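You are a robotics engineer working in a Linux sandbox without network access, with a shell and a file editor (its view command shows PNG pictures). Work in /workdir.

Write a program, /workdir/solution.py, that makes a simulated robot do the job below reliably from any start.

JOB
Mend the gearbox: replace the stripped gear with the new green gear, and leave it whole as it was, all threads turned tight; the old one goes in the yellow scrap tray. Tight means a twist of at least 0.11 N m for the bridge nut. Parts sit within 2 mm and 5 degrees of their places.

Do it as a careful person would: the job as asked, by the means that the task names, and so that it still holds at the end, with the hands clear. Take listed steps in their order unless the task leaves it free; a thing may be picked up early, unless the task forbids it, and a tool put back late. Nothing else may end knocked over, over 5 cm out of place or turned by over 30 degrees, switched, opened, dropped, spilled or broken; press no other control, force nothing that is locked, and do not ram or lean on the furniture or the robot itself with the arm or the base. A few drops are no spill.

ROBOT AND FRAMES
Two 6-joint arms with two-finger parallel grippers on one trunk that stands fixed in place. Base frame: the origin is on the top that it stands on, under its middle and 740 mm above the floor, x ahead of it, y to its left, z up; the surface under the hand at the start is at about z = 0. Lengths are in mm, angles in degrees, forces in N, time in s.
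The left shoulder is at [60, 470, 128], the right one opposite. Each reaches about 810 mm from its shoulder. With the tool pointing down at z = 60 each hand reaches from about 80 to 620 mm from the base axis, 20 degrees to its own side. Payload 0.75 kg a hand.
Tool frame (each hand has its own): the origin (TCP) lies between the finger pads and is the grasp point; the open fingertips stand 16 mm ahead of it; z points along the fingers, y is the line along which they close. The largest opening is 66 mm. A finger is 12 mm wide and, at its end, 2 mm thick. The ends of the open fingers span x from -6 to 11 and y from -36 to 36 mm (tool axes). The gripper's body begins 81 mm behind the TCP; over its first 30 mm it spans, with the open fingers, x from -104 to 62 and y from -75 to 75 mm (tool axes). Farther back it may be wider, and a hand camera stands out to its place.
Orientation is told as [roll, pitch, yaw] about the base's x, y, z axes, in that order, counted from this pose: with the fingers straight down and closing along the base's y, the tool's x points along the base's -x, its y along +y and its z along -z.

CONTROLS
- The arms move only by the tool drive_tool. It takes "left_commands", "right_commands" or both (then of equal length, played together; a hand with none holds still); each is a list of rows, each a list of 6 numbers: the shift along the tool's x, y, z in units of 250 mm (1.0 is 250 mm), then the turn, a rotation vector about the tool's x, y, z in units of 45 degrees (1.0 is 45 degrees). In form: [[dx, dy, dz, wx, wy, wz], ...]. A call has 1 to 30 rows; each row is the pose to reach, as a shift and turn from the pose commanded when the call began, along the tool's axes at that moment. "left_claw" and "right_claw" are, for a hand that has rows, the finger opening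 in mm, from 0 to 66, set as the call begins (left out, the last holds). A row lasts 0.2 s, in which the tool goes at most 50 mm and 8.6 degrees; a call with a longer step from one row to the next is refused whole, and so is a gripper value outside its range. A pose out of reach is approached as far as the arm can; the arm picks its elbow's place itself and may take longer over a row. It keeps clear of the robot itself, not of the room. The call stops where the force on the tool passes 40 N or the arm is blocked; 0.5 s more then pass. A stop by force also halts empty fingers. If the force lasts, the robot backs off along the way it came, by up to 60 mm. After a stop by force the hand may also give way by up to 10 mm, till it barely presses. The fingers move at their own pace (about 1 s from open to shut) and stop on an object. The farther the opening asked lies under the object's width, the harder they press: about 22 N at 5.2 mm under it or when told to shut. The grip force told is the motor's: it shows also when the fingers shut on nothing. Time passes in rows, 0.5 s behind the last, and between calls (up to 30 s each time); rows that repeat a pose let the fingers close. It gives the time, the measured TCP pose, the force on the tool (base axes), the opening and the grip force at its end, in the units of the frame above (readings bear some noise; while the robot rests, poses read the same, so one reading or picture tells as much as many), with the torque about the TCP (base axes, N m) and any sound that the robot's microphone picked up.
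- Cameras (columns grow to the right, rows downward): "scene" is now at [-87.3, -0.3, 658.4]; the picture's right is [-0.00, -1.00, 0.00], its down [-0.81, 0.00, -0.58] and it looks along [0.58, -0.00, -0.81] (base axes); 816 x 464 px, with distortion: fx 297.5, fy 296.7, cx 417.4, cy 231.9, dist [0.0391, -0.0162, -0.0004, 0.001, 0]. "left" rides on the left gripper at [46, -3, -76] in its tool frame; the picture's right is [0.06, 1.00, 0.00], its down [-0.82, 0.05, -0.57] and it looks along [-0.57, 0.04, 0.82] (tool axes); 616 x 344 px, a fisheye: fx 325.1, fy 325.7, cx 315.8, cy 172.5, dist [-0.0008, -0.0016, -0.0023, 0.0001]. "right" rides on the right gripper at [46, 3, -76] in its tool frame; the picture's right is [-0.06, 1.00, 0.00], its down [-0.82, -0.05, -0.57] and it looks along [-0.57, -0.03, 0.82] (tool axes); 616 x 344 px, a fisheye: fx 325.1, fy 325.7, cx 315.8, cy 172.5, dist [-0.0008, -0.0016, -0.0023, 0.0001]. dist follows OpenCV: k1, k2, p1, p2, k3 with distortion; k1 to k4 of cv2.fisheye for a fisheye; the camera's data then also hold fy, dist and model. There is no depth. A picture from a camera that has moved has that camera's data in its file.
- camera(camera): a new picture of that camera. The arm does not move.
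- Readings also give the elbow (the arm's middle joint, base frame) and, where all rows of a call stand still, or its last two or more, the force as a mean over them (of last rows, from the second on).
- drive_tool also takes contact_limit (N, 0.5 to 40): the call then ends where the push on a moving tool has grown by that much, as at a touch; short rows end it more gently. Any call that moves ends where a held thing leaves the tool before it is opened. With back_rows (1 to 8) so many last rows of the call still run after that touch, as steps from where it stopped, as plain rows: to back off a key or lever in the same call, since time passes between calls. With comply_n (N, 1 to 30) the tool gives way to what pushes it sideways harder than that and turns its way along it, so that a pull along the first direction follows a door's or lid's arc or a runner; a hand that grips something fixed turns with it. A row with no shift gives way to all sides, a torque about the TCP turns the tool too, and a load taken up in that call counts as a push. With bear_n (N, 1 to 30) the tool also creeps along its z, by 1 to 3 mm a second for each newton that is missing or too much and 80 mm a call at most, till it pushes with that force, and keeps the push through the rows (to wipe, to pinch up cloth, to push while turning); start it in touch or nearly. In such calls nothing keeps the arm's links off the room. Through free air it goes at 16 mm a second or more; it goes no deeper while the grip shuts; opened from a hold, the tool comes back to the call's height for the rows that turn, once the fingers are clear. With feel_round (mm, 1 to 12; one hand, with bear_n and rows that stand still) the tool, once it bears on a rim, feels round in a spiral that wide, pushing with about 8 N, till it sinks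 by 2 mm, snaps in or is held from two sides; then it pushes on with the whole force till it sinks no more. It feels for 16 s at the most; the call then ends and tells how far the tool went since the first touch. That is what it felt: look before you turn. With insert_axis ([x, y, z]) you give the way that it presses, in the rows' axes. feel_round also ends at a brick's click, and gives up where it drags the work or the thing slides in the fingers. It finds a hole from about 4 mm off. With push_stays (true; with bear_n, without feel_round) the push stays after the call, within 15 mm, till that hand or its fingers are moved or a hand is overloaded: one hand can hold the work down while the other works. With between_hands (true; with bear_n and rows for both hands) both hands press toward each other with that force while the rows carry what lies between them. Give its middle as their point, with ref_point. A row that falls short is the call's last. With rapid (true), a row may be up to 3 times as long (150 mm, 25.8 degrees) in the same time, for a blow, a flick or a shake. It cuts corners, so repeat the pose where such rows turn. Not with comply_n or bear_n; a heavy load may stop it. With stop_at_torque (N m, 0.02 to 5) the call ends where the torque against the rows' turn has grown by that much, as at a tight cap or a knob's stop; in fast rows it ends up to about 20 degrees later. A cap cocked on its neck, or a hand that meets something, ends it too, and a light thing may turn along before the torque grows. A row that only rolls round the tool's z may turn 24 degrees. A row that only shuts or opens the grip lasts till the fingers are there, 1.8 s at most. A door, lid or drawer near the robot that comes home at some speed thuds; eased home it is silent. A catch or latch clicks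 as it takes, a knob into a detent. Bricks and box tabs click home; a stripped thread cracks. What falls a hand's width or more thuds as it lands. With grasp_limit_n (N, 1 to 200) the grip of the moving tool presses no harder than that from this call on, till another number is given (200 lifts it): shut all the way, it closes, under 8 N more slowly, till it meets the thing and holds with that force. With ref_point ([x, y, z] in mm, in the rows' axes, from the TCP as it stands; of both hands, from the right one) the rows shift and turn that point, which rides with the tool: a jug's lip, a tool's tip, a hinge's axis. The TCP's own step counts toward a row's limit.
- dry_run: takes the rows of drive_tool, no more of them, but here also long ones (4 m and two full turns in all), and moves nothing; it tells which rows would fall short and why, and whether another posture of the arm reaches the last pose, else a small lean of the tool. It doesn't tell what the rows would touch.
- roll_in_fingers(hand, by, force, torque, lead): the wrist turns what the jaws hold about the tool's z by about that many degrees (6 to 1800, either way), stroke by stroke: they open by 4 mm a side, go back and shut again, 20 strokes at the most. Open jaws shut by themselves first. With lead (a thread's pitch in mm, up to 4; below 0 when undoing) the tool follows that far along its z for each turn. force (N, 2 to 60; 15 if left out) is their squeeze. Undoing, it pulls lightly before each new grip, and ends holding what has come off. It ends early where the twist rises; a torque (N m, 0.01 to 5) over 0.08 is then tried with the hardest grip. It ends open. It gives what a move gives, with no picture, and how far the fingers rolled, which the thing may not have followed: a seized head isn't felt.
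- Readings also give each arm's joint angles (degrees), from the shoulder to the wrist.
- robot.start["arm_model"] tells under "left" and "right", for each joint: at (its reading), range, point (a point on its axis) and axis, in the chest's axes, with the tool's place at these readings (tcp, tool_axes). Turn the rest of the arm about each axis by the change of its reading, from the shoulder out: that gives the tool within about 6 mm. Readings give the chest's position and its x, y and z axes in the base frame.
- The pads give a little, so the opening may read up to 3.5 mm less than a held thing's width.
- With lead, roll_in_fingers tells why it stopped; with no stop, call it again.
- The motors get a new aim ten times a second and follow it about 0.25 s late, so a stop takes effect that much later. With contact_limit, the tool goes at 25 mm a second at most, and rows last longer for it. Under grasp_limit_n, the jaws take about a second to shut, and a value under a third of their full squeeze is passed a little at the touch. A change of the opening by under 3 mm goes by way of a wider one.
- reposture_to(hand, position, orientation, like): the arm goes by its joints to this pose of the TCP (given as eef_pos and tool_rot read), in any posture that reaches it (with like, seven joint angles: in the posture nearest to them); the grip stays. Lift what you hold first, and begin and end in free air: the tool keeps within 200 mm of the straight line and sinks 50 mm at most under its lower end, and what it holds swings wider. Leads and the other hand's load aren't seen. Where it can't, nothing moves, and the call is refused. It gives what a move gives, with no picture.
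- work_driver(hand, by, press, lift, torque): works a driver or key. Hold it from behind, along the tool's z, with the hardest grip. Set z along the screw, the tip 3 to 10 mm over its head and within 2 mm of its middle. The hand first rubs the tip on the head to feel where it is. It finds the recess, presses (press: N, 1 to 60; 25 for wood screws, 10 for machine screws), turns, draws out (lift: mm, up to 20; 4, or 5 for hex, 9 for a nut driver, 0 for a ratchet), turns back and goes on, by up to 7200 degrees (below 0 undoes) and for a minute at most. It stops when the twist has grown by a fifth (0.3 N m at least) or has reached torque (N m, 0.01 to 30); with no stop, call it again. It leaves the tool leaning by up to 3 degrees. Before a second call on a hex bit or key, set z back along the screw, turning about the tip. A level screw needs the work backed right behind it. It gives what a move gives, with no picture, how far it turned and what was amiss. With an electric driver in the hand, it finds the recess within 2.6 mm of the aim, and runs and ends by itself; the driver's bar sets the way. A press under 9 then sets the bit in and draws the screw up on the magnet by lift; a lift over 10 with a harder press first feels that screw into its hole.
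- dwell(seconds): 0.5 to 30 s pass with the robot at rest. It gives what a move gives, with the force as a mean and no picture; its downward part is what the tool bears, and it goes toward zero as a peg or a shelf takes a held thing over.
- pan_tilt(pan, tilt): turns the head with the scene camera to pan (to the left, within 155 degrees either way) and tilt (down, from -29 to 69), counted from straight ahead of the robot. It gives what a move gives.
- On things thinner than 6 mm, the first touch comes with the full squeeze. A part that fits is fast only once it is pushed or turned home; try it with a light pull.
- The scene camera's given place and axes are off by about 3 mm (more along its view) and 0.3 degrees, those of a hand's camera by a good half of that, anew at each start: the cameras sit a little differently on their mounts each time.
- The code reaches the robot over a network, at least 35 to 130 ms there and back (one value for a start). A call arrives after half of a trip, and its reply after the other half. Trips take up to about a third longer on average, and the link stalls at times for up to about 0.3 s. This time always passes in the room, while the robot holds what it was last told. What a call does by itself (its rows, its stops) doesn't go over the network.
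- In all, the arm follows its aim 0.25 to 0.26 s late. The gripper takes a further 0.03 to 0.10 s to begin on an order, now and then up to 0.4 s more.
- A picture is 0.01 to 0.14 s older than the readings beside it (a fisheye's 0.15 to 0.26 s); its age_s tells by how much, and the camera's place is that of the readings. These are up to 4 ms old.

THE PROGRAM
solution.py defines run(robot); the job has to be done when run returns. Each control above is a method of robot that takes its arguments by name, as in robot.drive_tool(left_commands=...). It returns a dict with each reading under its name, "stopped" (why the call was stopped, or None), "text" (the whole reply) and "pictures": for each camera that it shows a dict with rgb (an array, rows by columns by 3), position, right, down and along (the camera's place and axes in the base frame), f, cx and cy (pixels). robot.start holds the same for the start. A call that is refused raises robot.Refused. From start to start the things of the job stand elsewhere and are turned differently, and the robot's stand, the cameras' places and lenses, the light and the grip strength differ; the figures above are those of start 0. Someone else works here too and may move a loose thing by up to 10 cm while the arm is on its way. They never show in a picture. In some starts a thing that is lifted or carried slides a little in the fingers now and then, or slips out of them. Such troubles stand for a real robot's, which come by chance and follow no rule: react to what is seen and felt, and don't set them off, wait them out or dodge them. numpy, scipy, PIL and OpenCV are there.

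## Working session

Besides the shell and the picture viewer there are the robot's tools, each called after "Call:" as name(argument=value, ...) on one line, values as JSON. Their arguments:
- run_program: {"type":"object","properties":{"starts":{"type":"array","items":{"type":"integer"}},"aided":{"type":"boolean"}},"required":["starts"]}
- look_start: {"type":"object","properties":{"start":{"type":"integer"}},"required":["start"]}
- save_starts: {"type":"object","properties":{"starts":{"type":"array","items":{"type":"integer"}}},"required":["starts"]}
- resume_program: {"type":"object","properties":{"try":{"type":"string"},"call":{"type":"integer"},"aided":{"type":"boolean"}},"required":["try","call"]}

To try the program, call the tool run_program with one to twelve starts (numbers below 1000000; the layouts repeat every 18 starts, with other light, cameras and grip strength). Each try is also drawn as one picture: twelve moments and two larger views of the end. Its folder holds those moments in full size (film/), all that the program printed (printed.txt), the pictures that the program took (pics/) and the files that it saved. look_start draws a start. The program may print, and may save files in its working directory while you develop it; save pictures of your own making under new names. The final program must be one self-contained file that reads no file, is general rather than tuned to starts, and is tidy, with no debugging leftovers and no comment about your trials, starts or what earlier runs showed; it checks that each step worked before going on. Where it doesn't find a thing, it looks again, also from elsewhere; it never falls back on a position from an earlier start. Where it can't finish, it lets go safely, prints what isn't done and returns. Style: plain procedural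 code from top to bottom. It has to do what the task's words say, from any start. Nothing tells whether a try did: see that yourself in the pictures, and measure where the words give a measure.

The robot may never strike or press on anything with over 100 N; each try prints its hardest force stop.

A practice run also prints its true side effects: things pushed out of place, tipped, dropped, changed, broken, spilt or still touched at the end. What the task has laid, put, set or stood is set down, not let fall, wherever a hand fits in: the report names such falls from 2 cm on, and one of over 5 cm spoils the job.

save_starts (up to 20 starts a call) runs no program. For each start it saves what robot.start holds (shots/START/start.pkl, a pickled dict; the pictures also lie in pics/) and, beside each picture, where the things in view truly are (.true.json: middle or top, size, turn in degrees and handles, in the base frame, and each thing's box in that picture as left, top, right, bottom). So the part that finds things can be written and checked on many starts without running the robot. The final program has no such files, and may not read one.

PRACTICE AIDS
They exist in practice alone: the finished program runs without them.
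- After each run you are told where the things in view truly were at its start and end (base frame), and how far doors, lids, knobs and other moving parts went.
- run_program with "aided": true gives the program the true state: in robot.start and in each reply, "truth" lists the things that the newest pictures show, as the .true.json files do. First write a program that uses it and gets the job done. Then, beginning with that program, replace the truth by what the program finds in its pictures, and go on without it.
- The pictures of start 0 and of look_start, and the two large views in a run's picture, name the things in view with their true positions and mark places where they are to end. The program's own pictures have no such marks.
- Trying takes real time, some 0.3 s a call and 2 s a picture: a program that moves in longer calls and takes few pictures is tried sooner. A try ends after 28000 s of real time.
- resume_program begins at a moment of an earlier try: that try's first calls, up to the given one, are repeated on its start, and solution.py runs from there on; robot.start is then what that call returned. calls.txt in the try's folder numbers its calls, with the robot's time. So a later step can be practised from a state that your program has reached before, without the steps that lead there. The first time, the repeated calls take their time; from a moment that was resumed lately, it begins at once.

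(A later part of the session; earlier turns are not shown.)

```bash
cd /workdir; cat src/c_vision.py src/d_arm.py
```

```text
# ---------------------------------------------------------------- pictures

MIX = np.array([[1 / 3, 1 / 3, 1 / 3], [1, -1, 0], [.5, .5, -1]], np.float32)
SPREAD = np.array([.55, .16, .22], np.float32)


def tone(rgb):
    """Brightness, red over green and yellow over blue, all on a log scale."""
    return np.log(np.maximum(np.asarray(rgb, np.float32), 0) + 12) @ MIX.T


TONES = tone(list(PALETTE.values()))


def likeness(tones, colour):
    return 1 / (1 + (((tones - TONES[colour]) / SPREAD) ** 2).sum(-1) / 3)


def camera_pose(c):
    return pose(c['position'], from_axes([c['right'], c['down'], c['along']]))


def project(c, P):
    k = c['dist']
    x, y, z = P[..., 0], P[..., 1], P[..., 2]
    if c['model'] == 'fisheye':
        r = np.hypot(x, y) + 1e-9
        a = np.arctan2(r, z)
        q = np.minimum(a, 1.4) ** 2
        s = a * (1 + q * (k[0] + q * (k[1] + q * (k[2] + q * k[3])))) / r
        x, y = x * s, y * s
    else:
        x, y = x / np.maximum(z, 1e-3), y / np.maximum(z, 1e-3)
        q = np.minimum(x * x + y * y, 3.)
        s = 1 + q * (k[0] + q * (k[1] + q * k[4]))
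        x, y = x * s + 2 * k[2] * x * y + k[3] * (q + 2 * x * x), y * s + k[2] * (q + 2 * y * y) + 2 * k[3] * x * y
    return np.stack([c['cx'] + c['f'] * x, c['cy'] + c['fy'] * y], -1)


def rays(c, uv):
    m = (uv - [c['cx'], c['cy']]) / [c['f'], c['fy']]
    for _ in range(5):
        a = norm(m, axis=-1, keepdims=True) + 1e-9
        d = np.c_[m / a * np.sin(a), np.cos(a)] if c['model'] == 'fisheye' else np.c_[m, np.ones(len(m))]
        m = m + (uv - project(c, d)) / [c['f'], c['fy']]
    return d / norm(d, axis=-1, keepdims=True)


def sample(image, uv):
    u, v = np.moveaxis(uv, -1, 0).astype(np.float32)
    return cv2.remap(image, u, v, cv2.INTER_CUBIC, borderMode=cv2.BORDER_REPLICATE)


def in_view(c, uv):
    h, w = c['hidden'].shape
    u, v = np.moveaxis(uv, -1, 0)
    inside = (u > 4) & (u < w - 5) & (v > 4) & (v < h - 5)
    return inside & ~c['hidden'][v.clip(0, h - 1).astype(int), u.clip(0, w - 1).astype(int)]


def develop(c, gain=1.):
    c['soft'] = cv2.GaussianBlur(c['rgb'].astype(np.float32), (0, 0), .7) * np.float32(gain)
    c['tone'] = tone(c['soft'])
    c['maps'] = {}
    c.setdefault('hidden', np.zeros(c['rgb'].shape[:2], bool))


def board_gain(c, things, gain):
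    """The gains that give the lit part of the board its known colour; the given ones if little of the board shows."""
    h, w = c['hidden'].shape
    uv = np.mgrid[8:w:16, 8:h:16].reshape(2, -1).T
    uv = uv[in_view(c, uv)]
    uv = uv[cast(things, rays(c, uv))[1] == COLOURS.index('board')]
    if len(uv) < 30:
        return gain
    rgb = c['rgb'][uv[:, 1], uv[:, 0]].astype(float)
    return np.array(PALETTE['board']) / np.median(rgb[rgb.sum(1) >= np.median(rgb.sum(1))], axis=0).clip(20)


def finger_mask(c, mount, width):
    mask = np.zeros(c['rgb'].shape[:2], np.uint8)
    rim = np.vstack([[[25, 150, -47], [25, 15, -47], [21, 26, -42]], FINGER[1:], [[-29, 8, -58], [-29, 150, -58]]])
    rim = np.vstack([np.linspace(a, b, 8) for a, b in zip(rim, np.roll(rim, -1, 0))])
    for side in (1, -1):
        uv = project(c, apply(inv(mount), (rim + [0, width / 2, 0]) * [1, side, 1]))
        cv2.fillPoly(mask, [np.rint(uv).astype(np.int32)], 1)
    return cv2.dilate(mask, np.ones((9, 9))) > 0


def cast(things, D):
    """Depth, colour and prism number of what each ray meets. Things are (shape, pose in the camera's frame)."""
    depth, colour, owner = np.full(len(D), 1e9), np.full(len(D), -1), np.full(len(D), -1)
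    number = -1
    for shape, M in things:
        o, d = inv(M)[:3, 3], D @ M[:3, :3]
        dz = np.where(np.abs(d[:, 2]) < 1e-6, 1e-6, d[:, 2])
        for p in shape:
            number += 1
            t = (p.z - o[2]) / dz[:, None]
            enter, leave = np.maximum(t.min(1), 0), t.max(1)
            A, B = o[:2] + d[:, :2] * enter[:, None], o[:2] + d[:, :2] * leave[:, None]
            i = np.flatnonzero((leave > 0) & (enter < depth)
                               & (np.minimum(A, B) < p.hi).all(1) & (np.maximum(A, B) > p.lo).all(1))
            w, across = p.corner - o[:2], cross(d[i, None, :2], p.ahead) + 1e-12
            t, s = cross(w, p.ahead) / across, cross(w, d[i, None, :2]) / across
            met = (s >= 0) & (s < 1) & (t > enter[i, None])
            hit = np.where(met.sum(1) % 2 == 1, enter[i], np.where(met, t, 1e9).min(1))
            ok = (hit <= leave[i]) & (hit < depth[i])
            depth[i[ok]], colour[i[ok]], owner[i[ok]] = hit[ok], p.colour, number
    return depth, colour, owner


def outline(shape, M, step=2.):
    """Points on the rims and upright contours of a shape, with their directions and prism numbers."""
    o = inv(M)[:2, 3]
    rows = []
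    for number, p in enumerate(shape):
        if p.sharp:
            xy, direction = rim_points(p, step)
            rows += [np.c_[xy, np.full(len(xy), z), direction, np.tile([0, number], (len(xy), 1))]
                     for z in p.z[int(p.z[1] - p.z[0] < 1):]]
            xy = p.corner[cross(p.corner - o, p.ahead) * cross(p.corner - o, p.behind) < 0]
            rows += [np.c_[xy, np.tile([z, 0, 0, 1, number], (len(xy), 1))]
                     for z in np.arange(p.z[0] + 1, p.z[1], step)]
    rows = np.vstack(rows)
    return rows[:, :3], rows[:, 3:6], rows[:, 6]


def drawn(c, M, P, D):
    """Where edge points fall in the picture, and the edges' normals there."""
    uv = project(c, apply(M, P))
    t = project(c, apply(M, P + .1 * D)) - uv
    return uv, np.c_[-t[:, 1], t[:, 0]] / (norm(t, axis=1, keepdims=True) + 1e-9)


def visible(c, shape, M, others):
    """The edge points that should show between two known colours, with their directions and those colours."""
    P, D, number = outline(shape, M)
    uv, n = drawn(c, M, P, D)
    ok = in_view(c, uv) & (apply(M, P)[:, 2] > 10)
    P, D, number, uv, n = P[ok], D[ok], number[ok], uv[ok], n[ok]
    beside = (uv + np.array([-2.5, -.3, .3, 2.5])[:, None, None] * n).reshape(-1, 2)
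    depth, colour, owner = (a.reshape(4, -1) for a in cast([(shape, M)] + others, rays(c, beside)))
    own = ((owner[1:3] == number) & (np.abs(depth[1:3] - norm(apply(M, P), axis=1)) < 3)).any(0)
    ok = own & (colour[1] != colour[2]) & (colour[0] == colour[1]) & (colour[2] == colour[3]) & (colour.min(0) >= 0)
    return P[ok], D[ok], colour[1, ok], colour[2, ok]


def halfway(profiles, j):
    """Where, in half pixels from j, each profile is halfway through its step."""
    window = profiles[np.arange(len(j))[:, None], j[:, None] + np.arange(-4, 5)]
    step = window[:, -1:] - window[:, :1]
    done = ((window - window[:, :1]) * step).sum(-1) / ((step * step).sum(-1) + 1e-6)
    return 4.5 - done.clip(0, 1).sum(1)


def find_edges(c, uv, n, A, B, reach):
    """Along each normal, the offset of the best step from colour A to colour B, and how much it counts."""
    s = np.arange(-reach - 3, reach + 3.1, .5)
    rgb = sample(c['soft'], uv[:, None] + s[:, None] * n[:, None])
    t = tone(rgb)
    way = (TONES[B] - TONES[A]) / SPREAD ** 2
    way /= norm(way * SPREAD, axis=1, keepdims=True)
    g = ((t[:, 2:] - t[:, :-2]) * way[:, None]).sum(-1)[:, 4:-4]
    peak = (g[:, 1:-1] >= g[:, :-2]) & (g[:, 1:-1] > g[:, 2:])
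    score = peak * g[:, 1:-1].clip(0, .6) * likeness(t[:, 2:-10], A[:, None]) * likeness(t[:, 10:-2], B[:, None])
    score /= 1 + (s[6:-6] / reach) ** 2
    j, best = score.argmax(1) + 6, score.max(1)
    return s[j] + halfway(rgb, j) / 2, (best / .12).clip(0, 1) * (best > .02)


def nudged(M, x, pivot):
    R = turn(x[3:])
    return M @ pose(pivot + x[:3] - R @ pivot, R)


def align(c, M, M0, P, uv, n, offset, weight, reach, slack, pivot):
    """Move M so that its edge points meet the found edges, staying within about slack of M0."""
    D = inv(M0) @ M
    moved = np.r_[apply(D, pivot) - pivot, rotvec(D[:3, :3])]
    J = np.stack([((project(c, apply(nudged(M, e, pivot), P)) - uv) * n).sum(1) * 100 for e in np.eye(6) / 100], 1)
    hold, x = 1 / np.array(slack, float) ** 2, np.zeros(6)
    for scale in reach * np.array([1, .6, .4, .3, .25]):
        w = weight / (1 + ((offset - J @ x) / scale) ** 2) ** 2 / 4
        x = np.linalg.solve(J.T @ (w[:, None] * J) + np.diag(hold), J.T @ (w * offset) - hold * moved)
    return nudged(M, x, pivot), (np.abs(offset - J @ x) < 1) & (weight > 0)


def slide(c, shape, M, others, reach):
    """Slide a shape over the picture to where its edges have their colours; gives a score and the pose."""
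    P, D, A, B = visible(c, shape, M, others)
    if len(P) < 10:
        return 0, M
    P, D, A, B = (a[::1 + len(P) // 200] for a in (P, D, A, B))
    uv, n = drawn(c, M, P, D)
    maps = c['maps']
    for colour in set(A) | set(B):
        if colour not in maps:
            maps[colour] = np.pad(likeness(c['tone'], colour) * ~c['hidden'], 90)
    total = 0
    for a, b, ka, kb in zip(np.rint(uv - 2 * n).astype(int) + 90, np.rint(uv + 2 * n).astype(int) + 90, A, B):
        a, b = (np.s_[v - reach:v + reach + 1, u - reach:u + reach + 1] for u, v in (a, b))
        total = total + np.maximum(maps[ka][a] * maps[kb][b] - maps[kb][a] * maps[ka][b], 0)
    total = cv2.GaussianBlur(total / (len(P) + 5), (0, 0), 1)
    v, u = np.unravel_index(total.argmax(), total.shape)
    a, b = rays(c, np.median(uv, 0) + [[0, 0], [u - reach, v - reach]])
    return total.max(), pose(R=turn(np.degrees(np.cross(a, b)))) @ M


def track(c, shape, guesses, others, slack, search=0, pivot=np.zeros(3)):
    """Fit a shape to the picture from the best of the guesses; gives its pose, and the share and count of edges met."""
    M0 = M = guesses[0]
    if search:
        _, M, M0 = max((slide(c, shape, G, others, search) + (G,) for G in guesses), key=lambda found: found[0])
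    for i, reach in enumerate((8, 6, 4, 3, 2)):
        if i % 2 == 0:
            P, D, A, B = visible(c, shape, M, others)
        if len(P) < 10:
            return M0, 0, 0
        uv, n = drawn(c, M, P, D)
        offset, weight = find_edges(c, uv, n, A, B, reach)
        M, met = align(c, M, M0, P, uv, n, offset, weight, reach, slack, pivot)
    return M, met.mean(), met.sum()


def fit_mount(c, mount, width):
    """The hand camera's pose in the tool's frame, from the dark fingers' edges in its picture."""
    P, D = [], []
    spans = np.linspace(.35, .95, 12), np.linspace(.2, .8, 5), np.linspace(.04, .9, 20)
    for side in (1, -1):
        corners = (FINGER + [0, width / 2, 0]) * [1, side, 1]
        for a, b, t in zip(corners, corners[1:], spans):
            P.append(a + t[:, None] * (b - a))
            D.append(np.tile(side * (b - a) / norm(b - a), (len(t), 1)))
    P, D, M = np.vstack(P), np.vstack(D), inv(mount)
    grey = c['soft'].mean(-1)
    for reach in (25, 18, 12, 8, 5, 3, 3):
        uv, n = drawn(c, M, P, D)
        s = np.arange(-reach - 3, reach + 3.1, .5)
        profiles = sample(grey, uv[:, None] + s[:, None] * n[:, None]).clip(0)
        rise = np.log((profiles[:, 2:] + 12) / (profiles[:, :-2] + 12))[:, 5:-5]
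        j = rise.argmax(1) + 6
        M, met = align(c, M, inv(mount), P, uv, n, s[j] + halfway(profiles[..., None], j) / 2, 4. * (rise.max(1) > .12),
                       reach * .6, (1.5, 1.5, 1.5, .1, .1, .1), mount[:3, 3])
    return inv(M) if met.mean() > .6 else mount


def patches(c, eye, colour, z, area):
    """The patches of a colour in a view from above of the plane at height z, each as an array of its points."""
    step = 2.
    grid = np.mgrid[area[0]:area[1]:step, area[2]:area[3]:step, z:z + 1].transpose(1, 2, 3, 0)[:, :, 0]
    uv = project(c, apply(inv(eye), grid))
    tones = sample(c['tone'], uv)
    alike = np.stack([likeness(tones, k) for k in range(len(COLOURS))])
    mine = alike[COLOURS.index(colour)]
    mask = in_view(c, uv) & (mine > .35) & (mine > .9 * alike.max(0))
    mask = cv2.morphologyEx(mask.astype(np.uint8), cv2.MORPH_OPEN, np.ones((2, 2)), anchor=(0, 0))
    count, labels = cv2.connectedComponents(cv2.dilate(mask, np.ones((5, 5))))
    found = [grid[(labels == k) & (mask > 0)] for k in range(1, count)]
    return [points for points in found if len(points) > 12]


def box_round(points):
    """The middle of the least rectangle round some points, and the turn that takes y to its long side."""
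    middle, (a, b), angle = cv2.minAreaRect(points[:, :2].astype(np.float32))
    return np.array(middle), (angle + (90 if a > b else 0) + 90) % 180 - 90


# ---------------------------------------------------------------- the arms

USED = [0, 1, 3, 4, 5, 6]  # the joints that move
PLAY = np.array([.28, .62, .3, .1, .05, .22])  # how far friction holds each joint behind its aim
ROW = np.array([250, 250, 250, 45, 45, 45])


def hear(reply):
    S.now.update(reply)
    for hand, a in S.arm.items():
        a.read = pose(S.now[hand + '_eef_pos'], pointing(*S.now[hand + '_tool_rot']))
    return reply


def meet_arm(hand):
    """An arm's joints and camera. Its error takes a read pose to the true one, its sag to the commanded one."""
    a, model, c = S.arm[hand], S.now['arm_model'][hand], S.now['pictures'][hand]
    chest = pose(S.now['chest position'], from_axes(S.now['chest axes']))
    axes = np.array(model['axis'])[USED] @ chest[:3, :3].T
    a.axes, a.points = axes / norm(axes, axis=1, keepdims=True), apply(chest, np.array(model['point'])[USED])
    a.zero, a.end = np.array(model['at'])[USED], chest @ pose(model['tcp'], from_axes(model['tool_axes']))
    a.low, a.high = np.array(model['range'])[USED].T
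    a.low[2], a.low[5], a.high[5] = 38, -np.inf, np.inf  # the elbow stays bent; the wrist's roll is checked afterwards
    a.aim, a.sag, a.error, a.gain = a.read, np.zeros(6), np.zeros(6), 1.
    a.held, a.way, a.grip, a.steadying, a.sightings = None, None, None, False, []
    develop(c)
    a.told_mount = inv(a.read) @ camera_pose(c)
    a.mount = fit_mount(c, a.told_mount, width(hand))


def angles(hand):
    return np.array(S.now[hand + '_joint angles'])[USED]


def width(hand):
    return S.now[hand + '_grip_width']


def tool(hand):
    """The tool's true pose in the gearbox's frame."""
    return inv(S.box) @ shifted(S.arm[hand].read, S.arm[hand].error)


def as_read(hand, M):
    return shifted(S.box @ M, -S.arm[hand].error)


def doubts(a, read):
    """For each sighting of the gearbox, by how many mm the arm's error at a read pose may differ from that one's."""
    ways = [(gap(seen, read), norm(read[:3, 2] - seen[:3, 2])) for seen, _ in a.sightings]
    return np.array([norm(way[:3]) / 70 + abs(way[5]) / 150 + 5 * tilt + (1.2 if way is ways[-1][0] else 2.1)
                     for way, tilt in ways])


def carried(hand):
    return tool(hand) @ S.arm[hand].grip


def carrying(hand, M):
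    return M @ inv(S.arm[hand].grip)


def forward(a, q):
    """The pose that would be read at these joint angles, and its change with each of them."""
    M, axes, points = np.eye(4), [], []
    for axis, point, angle in zip(a.axes, a.points, q - a.zero):
        axes.append(M[:3, :3] @ axis)
        points.append(apply(M, point))
        R = turn(axis * angle)
        M = M @ pose(point - R @ point, R)
    M = M @ a.end
    return M, np.vstack([np.radians(np.cross(axes, M[:3, 3] - np.array(points))).T, np.array(axes).T])


def joints(a, goal, q):
    """The joint angles that come nearest to a pose, found from q on."""
    weight = np.array([1, 1, 1, 2, 2, 2.])
    for _ in range(40):
        M, J = forward(a, q)
        J, e = J * weight[:, None], gap(M, goal) * weight
        step = np.linalg.solve(J.T @ J + .01 * np.eye(6), J.T @ e)
        J = J * ~((q <= a.low) & (step < 0) | (q >= a.high) & (step > 0))
        step = np.linalg.solve(J.T @ J + .01 * np.eye(6), J.T @ e)
        q = np.clip(q + step / max(1, np.abs(step).max() / 25), a.low, a.high)
        if np.abs(step).max() < .003:
            break
    return q


def posture(hand, M):
    """The joint angles for a pose in the gearbox's frame, and whether they reach it."""
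    a, goal, q = S.arm[hand], as_read(hand, M), S.arm[hand].zero.copy()
    x = a.end[:3, 0]
    q[5] += SIDE[hand] * np.degrees(np.arctan2(cross(x, goal[:3, 0]), x[:2] @ goal[:2, 0]))
    q = joints(a, goal, q)
    q[5] = (q[5] + 180) % 360 - 180
    return q, norm(gap(forward(a, q)[0], goal)) < 1 and abs(q[5]) < 169


def lose(name, M):
    S.at[name] = pose((*M[:2, 3], BOARD_TOP)) @ PARTS[name].lying
    S.fitted.discard(name)
    S.lost.add(name)


def play(hand, rows, aim, claw=None, **more):
    """Play rows that end at aim, and notice a stop or the loss of what the hand holds."""
    a = S.arm[hand]
    more[hand + '_commands'] = (np.array(rows) / ROW).tolist()
    if claw is not None:
        more[hand + '_claw'] = float(claw)
    try:
        stopped = hear(S.robot.drive_tool(**more))['stopped']
    except S.robot.Refused as why:
        raise Setback('a move of the %s hand was refused: %s' % (hand, why))
    a.aim = shifted(a.read, a.sag) if stopped else aim
    if stopped and a.held and 'stop_at_torque' not in more:
        hear(S.robot.dwell(seconds=1))
    if a.held and width(hand) < a.way.width * .6:
        name, a.held = a.held, None
        lose(name, carried(hand))
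        play(hand, np.zeros((3, 6)), a.aim, a.way.opening)
        raise Setback('the %s slipped out of the fingers' % name)
    return stopped


def drive(hand, poses, claw=None):
    start = inv(S.arm[hand].aim)
    stopped = play(hand, [gap(np.eye(4), start @ M) for M in poses], poses[-1], claw)
    if stopped:
        raise Setback('the %s hand was stopped: %s' % (hand, stopped))


def move(hand, goal, pace=25, hold=1, touch=False):
    """Go straight to a pose, leading each joint by its play. Unless it touches something, learn the sag from it."""
    a, goal, q = S.arm[hand], as_read(hand, goal), angles(hand)
    M, way = a.read, gap(a.read, goal)
    n = min(29 - hold, int(max(norm(way[:3]) / pace, norm(way[3:]) / 6)) + 1)
    model, J = forward(a, q)
    pull = gap(M, a.aim) - a.sag
    lag = np.clip(np.linalg.lstsq(J, pull, rcond=1e-3)[0], -PLAY, PLAY)
    pull, poses = pull - J @ lag, []
    for t in np.arange(1, n + 1) / n:
        before, q = q, q + np.linalg.lstsq(J, gap(forward(a, q)[0], shifted(model, way * t)), rcond=1e-3)[0]
        J, lag = forward(a, q)[1], np.clip(lag + (q - before) * PLAY / .06, -PLAY, PLAY)
        poses.append(shifted(shifted(M, way * t), a.sag + J @ lag + pull * (1 - t)))
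    drive(hand, poses + poses[-1:] * hold)
    if not touch:
        a.sag += .35 * gap(a.read, goal).clip(-4, 4)


def settle(hand, goal, near=.6, tries=4):
    """Move again until the tool is near a pose. Where something keeps it off, that is not taken for sag."""
    sag = S.arm[hand].sag.copy()
    for _ in range(tries):
        if norm(gap(tool(hand), goal) / [1, 1, 2, 1.2, 1.2, 1.2]) > near:
            move(hand, goal)
    if norm(gap(tool(hand), goal)[:3]) > 5:
        S.arm[hand].sag = sag
        raise Setback('something is in the way of the %s hand' % hand)


def fingers(hand, opening):
    """Open or shut the fingers, with the arm at ease where it is."""
    a = S.arm[hand]
    drive(hand, [shifted(a.read, a.sag)] * 2, opening)
    for _ in range(3):
        if abs(width(hand) - opening) > 2 and (opening or S.now[hand + '_finger_force'] < 10):
            drive(hand, [a.aim] * 2)


def spin(hand, angle, rise=0., pace=22, **more):
    """Roll the downward tool, anticlockwise as seen from above."""
    n = int(abs(angle) / pace) + 1
    rows = np.outer(np.arange(1, n + 1) / n, [0, 0, -rise, 0, 0, -angle])
    return play(hand, rows, S.arm[hand].aim @ pose(rows[-1, :3], turn(rows[-1, 3:])), **more)


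def sweep(a, q0, q1, step):
    """The read poses on the way between two postures, at most step mm and step / 5 degrees apart."""
    poses = [forward(a, q)[0] for q in np.linspace(q0, q1, 13)]
    longest = max(max(norm(d[:3]), 5 * norm(d[3:])) for d in map(gap, poses, poses[1:]))
    return [forward(a, q)[0] for q in np.linspace(q0, q1, int(12 * longest / step) + 2)]


def travel(hand, goal, opening=None):
    """Go up, across and down to a pose, as low as the things on the way allow."""
    a = S.arm[hand]
    if a.steadying:  # a stop of the other hand may have changed this one's aim
        move(hand, raised(tool(hand), 25), touch=True)
        a.aim, a.steadying = shifted(a.read, a.sag), False
    if a.sightings:  # expect the error that was seen in like postures
        weights = doubts(a, as_read(hand, goal)) ** -6
        a.error = np.average([error for _, error in a.sightings], 0, weights)
    opening = None if a.held else opening
    start, around = tool(hand), things(hand) + [(BOARD, np.eye(4))]
    points = hand_points(max(width(hand), opening or 0))
    if a.held:
        points = np.vstack([points, apply(a.grip, underside(HANGING[a.held]))])
    for height in max(start[2, 3], goal[2, 3]) + np.arange(0, 130, 12):
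        q0, q1 = (posture(hand, raised(M, height - M[2, 3]))[0] for M in (start, goal))
        q1[5] = q1[5].clip(-169, 169)
        way = [inv(S.box) @ shifted(M, a.error) for M in sweep(a, q0, q1, 10)]
        if clearance(np.array([apply(M, points) for M in way]), around) > 12:
            break
    if height > start[2, 3] + 1:
        move(hand, way[0], hold=0)
    poses = [shifted(M, a.sag) for M in sweep(a, angles(hand), q1, 33)]
    for i in range(0, len(poses), 24):
        drive(hand, poses[i:i + 24], opening)
    if opening and abs(width(hand) - opening) > 2:
        fingers(hand, opening)
    q, reached = posture(hand, goal)
    move(hand, goal if reached else inv(S.box) @ shifted(forward(a, q)[0], a.error))


def rest(hand):
    goal = inv(S.box) @ pose((250, 330 * SIDE[hand], 200), pointing(0, 0, 0))
    if norm(gap(tool(hand), goal)) > 30:
        travel(hand, goal)
```

```bash
cd /workdir; cat src/e_look.py
```

```text
# ---------------------------------------------------------------- what is where

AROUND = (-220, 184, -420, 420)  # where things may lie, in the gearbox's frame


def gearbox(without=None):
    fitted = [moved(PARTS[name].shape, S.at[name][:3, 3], 'gear' not in name) for name in S.fitted if name != without]
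    return sum(fitted, FRAME + FIXTURES)


def things(hand=None, without=None):
    """Shapes and poses of the gearbox, the loose things and the other hand, if it steadies the frame."""
    loose = [(PARTS[name].shape, M) for name, M in S.at.items() if name != without and name not in S.fitted]
    hands = [(STEADYING, facing(OTHER[h])) for h, a in S.arm.items() if a.steadying and h != hand]
    return [(gearbox(without), np.eye(4))] + loose + hands


def facing(hand):
    """The half turn that makes the right hand's way with a thing the left hand's."""
    return pose(R=turn([0, 0, 180 * (hand == 'left')]))


def eye(hand):
    return tool(hand) @ S.arm[hand].mount if hand else S.scene_eye


def in_sight(hand, without=None):
    """The gearbox, the other things, the board and what the hand holds, in the frame of its camera (or the scene's)."""
    held = S.arm[hand].held if hand else None
    mine = [(HANGING[held], carried(hand))] if held not in (None, without) else []
    return [(shape, inv(eye(hand)) @ M) for shape, M in things(hand, without) + [(BOARD, np.eye(4))] + mine]


def photograph(hand):
    a, c = S.arm[hand], S.robot.camera(camera=hand)['pictures'][hand]
    a.read = camera_pose(c) @ inv(a.told_mount)
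    c['hidden'] = finger_mask(c, a.mount, width(hand))
    a.gain = board_gain(c, in_sight(hand), a.gain)
    develop(c, a.gain)
    return c


def sight(hand, c):
    """Correct the arm's readings by where its camera sees the gearbox; tells whether it does."""
    a, (box, *others) = S.arm[hand], in_sight(hand)
    doubt, pivot = min(6, *doubts(a, a.read)) if a.sightings else 12, tool(hand)[:3, 3]
    for doubt in (doubt, doubt + 6):
        slack, fits = np.repeat([doubt, doubt / 3], 3), []
        for yaw in (0, -4, 4) if doubt > 7 else (0,):
            fit = track(c, box[0], [nudged(box[1], np.array([0, 0, 0, 0, 0, yaw]), pivot)], others, slack,
                        int(min(80, 7 * doubt - 8)) if doubt > 2 else 0, pivot)
            fits.append(track(c, box[0], fit[:1], others, slack, 0, pivot) if doubt > 2 and fit[1] < .7 else fit)
        M, share, count = max(fits, key=lambda f: f[1] * f[2])
        if share > .44 and count > 35:
            a.error = gap(a.read, S.box @ inv(M) @ inv(a.mount))
            a.sightings.append((a.read, a.error))
            return True
    return False


def inspect(hand, c):
    """See how the held part sits in the fingers; it may have slid down in them."""
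    a = S.arm[hand]
    others, slack = in_sight(hand, a.held), (1.5, 1.5, 5, 4, 1, 1 if a.held == 'bridge' else 5)
    most = 12
    for slid, search in ((0, 0), (4, 0), (8, 0), (0, 25)):
        guess = inv(a.mount) @ a.grip @ pose((0, 0, -slid))
        M, share, count = track(c, HANGING[a.held], [guess], others, slack, search, a.way.grasp[:3, 3])
        if share > .45 and count > most:
            best, most = a.mount @ M, count * 1.1
    if most > 12:
        a.grip = best


def watch(hand):
    """Look at what the hand holds and at the gearbox, unless the bridge, held or half on, would mislead."""
    a, c = S.arm[hand], photograph(hand)
    if a.held:
        inspect(hand, c)
    if a.held == 'bridge' or 'bridge' in S.fitted and S.at['bridge'][2, 3] > PILLAR_TOP:
        return
    if not sight(hand, c):
        a.sightings.clear()
        raise Setback('the %s hand does not see the gearbox' % hand)


def get_bearings(hand):
    """Where the hand's error is not known, look at the whole gearbox from well above its end."""
    if not S.arm[hand].sightings:
        travel(hand, facing(hand) @ pose((0, -90, 170), pointing(0, 0, 90)), 66)
        watch(hand)


def rise(hand, c, piece, beside):
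    """How far a piece of the bridge stands above its place, as seen from above; beside it is the rest of the bridge."""
    guesses = [inv(eye(hand)) @ pose((0, 0, PILLAR_TOP + z)) for z in (0, 4, 8, 13)]
    others = in_sight(hand, 'bridge') + [(beside, guesses[0])]
    M, share, count = max((track(c, piece, [G], others, (.7, .7, 5, .3, .3, .3)) for G in guesses), key=lambda f: f[2])
    if count < 12:
        raise Setback('the bridge does not show on the gearbox')
    return (eye(hand) @ M)[2, 3] - PILLAR_TOP


def end_rise():
    """How far the bridge's left end stands above its pillar, as seen face on by the hand that steadies the frame."""
    c, grid = photograph('left'), np.mgrid[-9:10, 102:103, 76:106:.5].transpose(1, 2, 3, 0)[:, 0]
    redness = sample(c['tone'], project(c, apply(inv(eye('left')), grid)))[..., 1].mean(0)
    return grid[0, np.convolve(redness, np.ones(8), 'valid').argmax(), 2] - PILLAR_TOP


def locate(hand, c, name, guesses, search):
    """Fit a thing to the picture near each of the guesses and keep the best fit; tells whether it is there."""
    part, others, most = PARTS[name], in_sight(hand, name), 24
    for G in guesses:
        turned = [inv(eye(hand)) @ spun(G, phase) for phase in part.phases]
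        M, share, count = track(c, part.shape, turned, others, (15, 15, 2.5, 1.5, 1.5, 10), search)
        if share > .45 and count > most:
            S.at[name], most = eye(hand) @ M, count
            S.lost.discard(name)
    return most > 24


def candidates(hand, c, name):
    """Poses for a thing on the patches of its colour that no other thing accounts for, the likeliest first."""
    part, z = PARTS[name], BOARD_TOP + PARTS[name].middle
    found = []
    for points in patches(c, eye(hand), part.colour, z, AROUND):
        middle, yaw = box_round(points)
        misfit = abs(np.log(4 * len(points) / part.area))
        if misfit < 1.4 and clearance(np.array([[*middle, BOARD_TOP + 5]]), things(hand, name)) > 0:
            found.append((misfit, pose((*middle, BOARD_TOP), turn([0, 0, yaw])) @ part.lying))
    return [M for _, M in sorted(found, key=lambda f: f[0])[:3]]


def spot(hand, c, name):
    """Find a thing in a hand's picture, where it should be or anywhere else."""
    return (name not in S.lost and locate(hand, c, name, [S.at[name]], 35)
            or locate(hand, c, name, [S.at[name]] + candidates(hand, c, name), 25))


def on_yellow(hand, c, M):
    """Whether the tray's yellow shows all round a gear that lies at M, but not on it."""
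    shades = []
    for radius, z in ((36, 0), (15, 16)):
        uv = project(c, apply(inv(eye(hand)) @ M, np.insert(ring(radius), 2, z, 1)))
        shades.append(sample(c['tone'], uv[None])[0, in_view(c, uv), 2])
    return all(map(len, shades)) and np.percentile(shades[0], 25) > np.median(shades[1]) + .15


def survey(c):
    """Find the gearbox, by its red bridge, in a picture of the scene, and the tray and the new gear if they show."""
    develop(c)
    camera, shape, best = camera_pose(c), gearbox() + BOARD, (0, None, 1.)
    reds = patches(c, camera, 'red', PILLAR_TOP + 4, (120, 560, -350, 350))
    for patch in sorted(reds, key=len)[-4:]:
        in_line = [p for p in reds if (np.abs(p.mean(0) - patch.mean(0))[:2] < [25, 150]).all()]
        middle, yaw = box_round(np.vstack(in_line))
        guess = inv(camera) @ pose((*middle, 0), turn([0, 0, yaw]))
        gain = board_gain(c, [(shape, guess)], 1.)
        develop(c, gain)
        M, share, count = track(c, shape, [guess], [], (20, 20, 3, .4, .4, 5), 8)
        if share > .5 and share * count > best[0]:
            best = share * count, M, gain
    score, M, S.scene_gain = best
    if score < 60:
        return False
    S.box, S.scene_eye = pose((*(camera @ M)[:2, 3], 0), turn(rotvec((camera @ M)[:3, :3]) * [0, 0, 1])), inv(M)
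    develop(c, S.scene_gain)
    for name in ('tray', 'new gear'):
        found = candidates(None, c, name)
        if found:
            S.at[name] = found[0]
        else:
            lose(name, pose())
    return True


def scene():
    c = S.robot.camera(camera='scene')['pictures']['scene']
    develop(c, S.scene_gain)
    return c


def viewpoint(hand, x, y):
    """A pose from which the hand's camera looks down on a place from well above it."""
    shoulder = apply(inv(S.box), S.arm[hand].points[0])
    yaw = np.degrees(np.arctan2(y - shoulder[1], x - shoulder[0]))
    R = pointing(0, 0, yaw)
    return pose(np.array([x, y, 165]) + 105 * R[:, 0], R)


def search(hand, name):
    """Look for a thing that is not where it was: from above its old place, from the head, then all over the board."""
    x, y = S.at[name][:2, 3]
    rest(OTHER[hand])
    travel(hand, viewpoint(hand, x, y), 66)
    if spot(hand, photograph(hand), name):
        return
    rest(hand)
    places = [M[:2, 3] for M in candidates(None, scene(), name)]
    grid = [(u, v) for u in (-100, 90) for v in (-240, -80, 80, 240)]
    for u, v in places + sorted(grid, key=lambda p: np.hypot(p[0] - x, p[1] - y)):
        h = hand if posture(hand, viewpoint(hand, u, v))[1] else OTHER[hand]
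        rest(OTHER[h])
        travel(h, viewpoint(h, u, v), 66)
        if spot(h, photograph(h), name):
            return rest(OTHER[hand])
    raise Setback('the %s is nowhere to be seen' % name)
```

```bash
cd /workdir; cat src/f_job.py; cat dev/build.py
```

```text
# ---------------------------------------------------------------- picking up and setting down

def grasp_for(hand, name, M, way):
    """Of the poses that are the same to a part lying at M, the one that the hand grasps best; None if there is none."""
    points, around, ranked = hand_points(way.opening), things(hand, name), []
    for angle in PARTS[name].spins:
        G = spun(M, angle) @ way.grasp
        room = clearance(np.array([apply(raised(G, z), points) for z in (0, 12, 25, 50)]), around)
        q, reached = posture(hand, raised(G, 45)) if room > 3 else (None, False)
        if reached:
            awry = norm(gap(facing(hand), spun(M, angle))[3:])
            ranked.append((awry / 12 + abs(q[5] - angles(hand)[5]) / 40 - min(room, 12), angle))
    return spun(M, min(ranked)[1]) if ranked else None


def free_spot(hand, wish, taker):
    """The place on the board nearest to the wish where the held part is out of the way and the taker can grasp it."""
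    name, way = S.arm[hand].held, S.arm[hand].way
    part, around = PARTS[name], things(hand, name) + S.blocked
    places = [(x, y) for x in (-108, -88, 88, 108, 128) for y in range(-260, 261, 20)]
    for room, takers in ((22, [taker]), (10, [taker]), (10, [])):
        for place in sorted(places, key=lambda p: np.hypot(p[0] - wish[0], p[1] - wish[1])):
            M = pose((*place, BOARD_TOP)) @ part.lying
            if clearance(apply(M, underside(part.shape)), around) > room:
                M = grasp_for(hand, name, M, way)
                if M is not None and all(grasp_for(h, name, M, part) is not None for h in takers):
                    return M
    raise Setback('there is no room for the ' + name)


def take(hand, name, way):
    """Shut the fingers on a part."""
    a = S.arm[hand]
    fingers(hand, 0)
    if not way.width - 5 < width(hand) < way.width + 4:
        fingers(hand, min(66, way.width + 10))
        raise Setback('the fingers did not get hold of the ' + name)
    a.held, a.way, a.grip = name, way, inv(tool(hand)) @ S.at.pop(name)
    S.fitted.discard(name)


def let_go(hand, opening):
    a = S.arm[hand]
    S.at[a.held], a.held = carried(hand), None
    fingers(hand, opening)


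def pick(hand, name, way):
    """Pick up a part that lies on the board."""
    for _ in range(4):
        if name in S.lost:
            search(hand, name)
        M = grasp_for(hand, name, S.at[name], way)
        if M is None:
            raise Setback('the %s hand cannot get at the %s' % (hand, name))
        S.at[name] = M
        travel(hand, raised(M @ way.grasp, 45), way.opening)
        if not spot(hand, photograph(hand), name):
            S.lost.add(name)
        elif norm(gap(M, S.at[name]) * [1, 1, 1, 0, 0, 1]) < 15:
            settle(hand, raised(S.at[name] @ way.grasp, 22), 1.5)
            if locate(hand, photograph(hand), name, [S.at[name]], 15):
                break
    else:
        raise Setback('the %s does not show clearly' % name)
    settle(hand, raised(S.at[name] @ way.grasp, 15), 1)
    move(hand, S.at[name] @ way.grasp, 6)
    if not locate(hand, photograph(hand), name, [S.at[name]], 8):
        raise Setback('the %s is not between the fingers' % name)
    settle(hand, S.at[name] @ way.grasp, 1.2, 3)
    take(hand, name, way)
    move(hand, raised(tool(hand), 25), 8)
    inspect(hand, photograph(hand))


def back_out(hand, z, why):
    name = S.arm[hand].held
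    move(hand, raised(tool(hand), z - carried(hand)[2, 3]), 3, touch=True)
    raise Setback('the %s %s' % (name, why))


def set_down(hand, M):
    """Set the held part down at a pose; gives a picture of it there."""
    name, way = S.arm[hand].held, S.arm[hand].way
    travel(hand, raised(carrying(hand, M), 30))
    inspect(hand, photograph(hand))
    settle(hand, raised(carrying(hand, M), 12), 1.5)
    move(hand, raised(carrying(hand, M), -2), 3, 2, touch=True)
    if carried(hand)[2, 3] > M[2, 3] + 8:
        back_out(hand, M[2, 3] + 30, 'meets something where it is to lie')
    let_go(hand, min(way.opening, width(hand) + 13))
    move(hand, raised(tool(hand), 35), 12)
    c = photograph(hand)
    if not spot(hand, c, name):
        S.lost.add(name)
    return c


def park(hand, wish, taker):
    """Set the held part down on the board. A place where that fails is not tried again."""
    M = free_spot(hand, wish, taker)
    S.blocked.append((PARTS[S.arm[hand].held].shape, M))
    set_down(hand, M)
    S.blocked.pop()


def bring_near(name, hand='right'):
    """Where a hand cannot grasp a part as it has to, move the part, by any grasp of either hand, to where it can."""
    part = PARTS[name]
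    if name in S.lost:
        search(hand, name)
    if name in S.at and grasp_for(hand, name, S.at[name], part) is None:
        rest(OTHER[hand])
        able = [(h, way) for way in [part] + part.spare for h in (hand, OTHER[hand])
                if grasp_for(h, name, S.at[name], way) is not None]
        if not able:
            S.lost.add(name)
            raise Setback('neither hand can get at the ' + name)
        h, way = able[0]
        rest(OTHER[h])
        pick(h, name, way)
    for h, a in S.arm.items():
        if a.held and (h != hand or a.way is not part):
            park(h, (-88, -S.box[1, 3]), hand)
    if not S.arm[OTHER[hand]].steadying:
        rest(OTHER[hand])


# ---------------------------------------------------------------- work on the gearbox

PITCH, STROKE = .8, 300
THREAD_TOP = 90  # the height of a nut that is just on its thread
SWING = 115  # the tool's height at which open fingers clear the bridge's ribs
NUT_OPENING = 26.5
# Offsets for the left hand to try a part at over a pin. They favour the shoulder's side: a sinking hand drifts outward.
SPIRAL = [(r * np.sin(2.4 * i - 2.8) - .3, r * np.cos(2.4 * i - 2.8) + .6)
          for i, r in enumerate([0, *np.linspace(1.5, 3.2, 12)])]


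def over_seat(name, z, x=0, y=0, yaw=0):
    part = PARTS[name]
    return pose((x, part.seat[1] + y, z), turn([0, 0, yaw])) @ facing(part.hand)


def fit(name, z):
    S.at[name] = over_seat(name, z)
    S.fitted.add(name)


def leave(hand, z, opening):
    """Leave the held part on the gearbox."""
    name = S.arm[hand].held
    let_go(hand, opening)
    fit(name, z)


def steady(hand):
    """Press the frame down at this hand's end, with the open fingertips on its plate."""
    a = S.arm[hand]
    if a.steadying and S.now[hand + '_ft_force'][2] > 4:
        return
    get_bearings(hand)
    leaning = facing(hand) @ pose((0, -92, 0), turn([50, 0, 0]) @ pointing(0, 0, 90))
    travel(hand, pose((0, 25 * SIDE[hand], 135)) @ leaning, 42)
    watch(hand)
    settle(hand, raised(leaning, 115), 2)
    settle(hand, raised(leaning, 84), 2)
    watch(hand)
    settle(hand, raised(leaning, 80), 1.2)
    move(hand, raised(leaning, 61), 3, touch=True)
    a.steadying = True
    if not 65 < tool(hand)[2, 3] < 78:
        travel(hand, raised(leaning, 135))
        raise Setback('the %s hand did not come to rest on the frame' % hand)


def come_over(hand, G, opening):
    """Bring the open fingers round a part of the gearbox."""
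    get_bearings(hand)
    travel(hand, raised(G, 28), opening)
    watch(hand)
    settle(hand, raised(G, 16), 1.5)
    watch(hand)
    settle(hand, raised(G, 14), 1)
    move(hand, G, 6)
    settle(hand, G, .9)


def come_over_nut(hand, name):
    come_over(hand, over_seat(name, SWING - PARTS[name].grasp[2, 3]) @ PARTS[name].grasp, NUT_OPENING)


def centre(hand, name, z, near):
    """Stand the tool upright over a nut, turned as it is."""
    R = tool(hand)[:3, :3]
    settle(hand, pose((*PARTS[name].seat[:2], z), turn(np.degrees(np.cross(R[:, 2], [0, 0, -1]))) @ R), near)


def stroke(hand, name, way, pace=20, **more):
    """Swing the open fingers back, take the nut and turn it: way 1 undoes it. Tells whether the twist stopped it."""
    part, z = PARTS[name], S.at[name][2, 3]
    centre(hand, name, SWING, 1.6)
    spin(hand, -way * STROKE / 2 - SIDE[hand] * angles(hand)[5])
    centre(hand, name, SWING, 1.5)
    centre(hand, name, z + part.grasp[2, 3], 1.1)
    fingers(hand, 0)
    if abs(width(hand) - part.width) > 4:
        if width(hand) < part.width / 2:
            lose(name, S.at[name])
        fingers(hand, NUT_OPENING)
        raise Setback('the fingers did not get hold of the ' + name)
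    start = angles(hand)[5]
    stopped = spin(hand, way * STROKE, way * PITCH * STROKE / 360, pace, **more)
    z += way * PITCH * abs(angles(hand)[5] - start) / 360
    fit(name, np.clip(z, part.seat[2], THREAD_TOP))
    return stopped


def unscrew(hand, name):
    come_over_nut(hand, name)
    for strokes in (int((THREAD_TOP + .7 - S.at[name][2, 3]) / PITCH * 360 / STROKE) + 1, 2, 2):
        for _ in range(strokes):
            if width(hand) < NUT_OPENING - 3:
                fingers(hand, NUT_OPENING)
            stroke(hand, name, 1)
        G = tool(hand)
        take(hand, name, PARTS[name])
        move(hand, raised(G, 7), 2, 2, touch=True)
        sight(hand, photograph(hand))
        if carried(hand)[2, 3] > THREAD_TOP + 3:
            move(hand, raised(tool(hand), 12), 5)
            return
        move(hand, G, 2, touch=True)
        leave(hand, THREAD_TOP, NUT_OPENING)
    raise Setback('the %s does not come off' % name)


def take_on_seat(hand, name):
    come_over(hand, over_seat(name, S.at[name][2, 3]) @ PARTS[name].grasp, PARTS[name].opening)
    take(hand, name, PARTS[name])


def look_on_seat(hand, name):
    """See whether a part that has gone missing over its seat has come to lie on it."""
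    part, old = PARTS[name], S.at[name]
    travel(hand, over_seat(name, part.seat[2] + 35) @ part.grasp, 66)
    c = photograph(hand)
    for z in part.seat[2] + np.array([0, 6, 12]):
        if locate(hand, c, name, [over_seat(name, z)], 10) and norm(S.at[name][:2, 3] - part.seat[:2]) < 5:
            return fit(name, THREAD_TOP if 'nut' in name else max(S.at[name][2, 3], part.seat[2] + 1))
        lose(name, old)


def fetch(hand, name):
    """Get a part into a hand, from the gearbox or the board."""
    part = PARTS[name]
    if name in S.lost and hand == part.hand and norm(S.at[name][:2, 3] - part.seat[:2]) < 15:
        look_on_seat(hand, name)
    if name in S.fitted:
        steady(OTHER[hand])
        if 'nut' in name:
            return unscrew(hand, name)
        take_on_seat(hand, name)
        move(hand, raised(tool(hand), (132 if name == 'bridge' else 98) - carried(hand)[2, 3]), 3)
        return watch(hand)
    bring_near(name, hand)
    if not S.arm[hand].held:
        pick(hand, name, part)


def take_off(name):
    """Take a part off the gearbox and set it down on the board."""
    hand = PARTS[name].hand
    fetch(hand, name)
    wish = {'bridge': (88, -40), 'old gear': (-88, -S.box[1, 3])}.get(name, (-88, 140 * SIDE[hand]))
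    park(hand, wish, 'left' if name == 'old gear' else hand)


def lower(hand, z, *offset):
    """Lower the held part toward a height over its seat, pressing lightly at most; tells the height that it gets to."""
    while True:
        before = carried(hand)[2, 3]
        move(hand, carrying(hand, over_seat(S.arm[hand].held, max(z, before - 12), *offset)), 2, 2, touch=True)
        if z >= before - 12 or carried(hand)[2, 3] > before - 6:
            return carried(hand)[2, 3]


def line_up(hand, z):
    M = over_seat(S.arm[hand].held, z)
    settle(hand, carrying(hand, M), 1.2)
    watch(hand)
    settle(hand, carrying(hand, M))


def feel_in(hand, blocked, depth):
    """Try the held part at one offset after another, till it sinks below the height at which a pin's top blocks it."""
    name = S.arm[hand].held
    for i, offset in enumerate(np.array(SPIRAL) * [1, SIDE[hand]]):
        above = carrying(hand, over_seat(name, blocked + 3.5, *offset))
        if i:
            move(hand, above, 3, touch=True)
            settle(hand, above, .8, 2)
        z = lower(hand, blocked - depth, *offset)
        if z < blocked - .35 * depth or z < blocked - 1 and lower(hand, z - depth, *offset) < blocked - .35 * depth:
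            return offset
    back_out(hand, blocked + 8, 'does not go on')


def bring_over(name, height):
    hand = PARTS[name].hand
    fetch(hand, name)
    steady(OTHER[hand])
    get_bearings(hand)
    travel(hand, carrying(hand, over_seat(name, height)))
    watch(hand)


def fit_gear(name):
    part, hand = PARTS[name], PARTS[name].hand
    bring_over(name, 103)
    line_up(hand, PIN_TOP + 5)
    feel_in(hand, PIN_TOP - .5, 9)
    for yaw in (0, 4, -4, 8, -8, 0):
        if lower(hand, PLATE_TOP - 4, 0, 0, yaw) < PLATE_TOP + 3:
            leave(hand, PLATE_TOP, part.opening)
            move(hand, raised(tool(hand), 45), 10)
            return watch(hand)
    back_out(hand, 98, 'does not mesh')


def twist_pulley(hand, high, angle):
    """Turn the white gear by its pulley and press it down, so that its teeth find their gaps."""
    come_over(hand, grasp((0, WHITE_Y, PULLEY_SEAT + high + 10), 0), 44)
    fingers(hand, 0)
    spin(hand, angle, pace=2)
    move(hand, raised(tool(hand), -high - 3), 2, touch=True)
    fingers(hand, 44)


def rock(hand):
    """Nudge the bridge to either side with loose fingers, so that an end that rests on its stud drops on."""
    G = over_seat('bridge', PILLAR_TOP + 4) @ PARTS['bridge'].grasp
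    for x in (0, -5, 5, -5, 0):
        move(hand, pose((x, 0, 0)) @ G, 1.5, touch=True)


def fit_bridge(name):
    """Put the bridge on. Where it stays high, the white gear stands on the new one, or else an end on its stud."""
    part, hand = PARTS[name], PARTS[name].hand
    bring_over(name, 134)
    line_up(hand, 124)
    feel_in(hand, 110, 9)
    line_up(hand, STUD_TOP + 4)
    lower(hand, PILLAR_TOP - 6, *feel_in(hand, STUD_TOP, 9))
    for twist in (6, -12, 18, -12, 6):
        leave(hand, PILLAR_TOP + 1, 31)
        if end_rise() > 5:
            rock(hand)
        travel(hand, over_seat(name, 108) @ part.grasp, 66)
        c = photograph(hand)
        pulley, right_end = rise(hand, c, SHAFT[:2], PLATE), rise(hand, c, PLATE, SHAFT)
        if max(pulley, right_end, end_rise() - 2) < 3.5:
            return fit(name, PILLAR_TOP)
        if pulley > 3.5 and right_end < 11:
            twist_pulley(hand, pulley, twist)
        take_on_seat(hand, name)
        lower(hand, PILLAR_TOP - 6)
    back_out(hand, 132, 'does not come down on its pillars')


def screw_on(name):
    part, hand = PARTS[name], PARTS[name].hand
    if name in S.fitted:
        steady(OTHER[hand])
        come_over_nut(hand, name)
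    else:
        bring_over(name, 107)
        line_up(hand, STUD_TOP + 5)
        feel_in(hand, STUD_TOP + .3, 6)
        if lower(hand, THREAD_TOP - 4) > THREAD_TOP + 3 or norm(carried(hand)[:2, 3] - part.seat[:2]) > 3.7:
            back_out(hand, STUD_TOP + 8, 'is beside its stud')
        leave(hand, THREAD_TOP, NUT_OPENING)
        centre(hand, name, SWING + 5, 1.6)
        watch(hand)
    for _ in range(12):
        near_seat = S.at[name][2, 3] < part.seat[2] + 1.2
        if not stroke(hand, name, -1, 10.5 if near_seat else 20, stop_at_torque=.15):
            fingers(hand, NUT_OPENING)
            continue
        for _ in range(8):
            spin(hand, -2.5, pace=2)
            if S.now[hand + '_moment'][2] > .3:
                break
        tight = S.now[hand + '_moment'][2] > .22 and S.at[name][2, 3] < part.seat[2] + 2
        drive(hand, [S.arm[hand].aim] * 3, NUT_OPENING)
        if tight:
            return move(hand, raised(tool(hand), 22), 10)
        steady(OTHER[hand])
    raise Setback('the %s does not get tight' % name)


def scrap(name):
    """Set the old gear down in the tray."""
    hand = 'left'
    rest('right')
    for thing in sorted(S.lost & {name, 'tray'}):
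        search(hand, thing)
    if name in S.at and np.abs(apply(inv(S.at['tray']), S.at[name][:3, 3])[:2]).max() < 32:
        return
    fetch(hand, name)
    for _ in range(3):
        x, y = S.at['tray'][:2, 3]
        travel(hand, carrying(hand, pose((x, y - 45, 85)) @ facing(hand)))
        if not spot(hand, photograph(hand), 'tray'):
            search(hand, 'tray')
        if norm(S.at['tray'][:2, 3] - [x, y]) < 15:
            break
    M = pose((*S.at['tray'][:2, 3], BOARD_TOP + 4)) @ facing(hand)
    if not on_yellow(hand, set_down(hand, M), M):
        S.lost.add('tray')
        raise Setback('the %s does not show in the tray' % name)


# ---------------------------------------------------------------- the job

def begin(robot):
    S.robot, S.now, S.arm = robot, {}, {hand: SimpleNamespace() for hand in SIDE}
    S.box, S.scene_eye, S.at, S.fitted, S.lost, S.blocked = np.eye(4), None, {}, set(), set(), []
    for name in ('old gear', 'bridge', 'left nut', 'right nut'):
        fit(name, PARTS[name].seat[2])
    hear(robot.start)
    for hand in SIDE:
        meet_arm(hand)


def find_things():
    """Find the gearbox with the head's camera, if need be with the arms aside and the head turned; then the rest."""
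    if S.scene_eye is None and not survey(S.robot.start['pictures']['scene']):
        for hand in SIDE:
            move(hand, pose((250, 330 * SIDE[hand], 250), pointing(0, 0, 0)))
        for pan, tilt in ((0, 54), (0, 42), (20, 54), (-20, 54)):
            hear(S.robot.pan_tilt(pan=pan, tilt=tilt))
            if survey(S.robot.camera(camera='scene')['pictures']['scene']):
                break
        else:
            raise Setback('the gearbox is nowhere to be seen')
    rest('left')
    if 'tray' in S.lost:
        search('left', 'tray')
    bring_near('new gear')


def clear_away():
    """Set down whatever the hands still hold and take them out of the way, the steadying one last."""
    for hand in sorted(SIDE, key=lambda h: S.arm[h].steadying):
        for _ in range(3):
            try:
                if S.arm[hand].held:
                    park(hand, (-88, 60 * SIDE[hand]), hand)
                rest(hand)
                break
            except Setback as why:
                print('Setback:', why)


def succeeds(step, *args):
    for _ in range(5):
        try:
            step(*args)
            return True
        except Setback as why:
            print('Setback:', why)
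    return False


STEPS = [('find the things', find_things),
         ('take the left nut off', take_off, 'left nut'),
         ('take the right nut off', take_off, 'right nut'),
         ('take the bridge off', take_off, 'bridge'),
         ('take the old gear off', take_off, 'old gear'),
         ('put the new gear on', fit_gear, 'new gear'),
         ('put the bridge back', fit_bridge, 'bridge'),
         ('screw the right nut tight', screw_on, 'right nut'),
         ('screw the left nut tight', screw_on, 'left nut'),
         ('put the old gear in the tray', scrap, 'old gear')]


def run(robot):
    begin(robot)
    for i, (_, *step) in enumerate(STEPS):
        if not succeeds(*step):
            print('Not done:', ', '.join(words for words, *_ in STEPS[i:]))
            break
    clear_away()
"""build.py [clean] | [first last [run folder]]"""
import sys,glob
parts=[open(f).read().rstrip('\n') for f in sorted(glob.glob('/workdir/src/*.py'))]
s='\n\n\n'.join(parts)+'\n'
a=sys.argv[1:]
if a[:1]!=['clean']:
    first,last=(int(a[0]),int(a[1])) if a else (0,99)
    resume=glob.glob('/workdir/runs/%s*/mark%d.pkl'%(a[2],first))[0] if len(a)>2 else None
    s+='\nFIRST, LAST, RESUME = %d, %d, %r\n'%(first,last,resume)+open('/workdir/dev/hooks.py').read()
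    if resume:
        import pickle; print(resume,'call',pickle.load(open(resume,'rb'))[0])
open('/workdir/solution.py','w').write(s); compile(s,'solution.py','exec')
```

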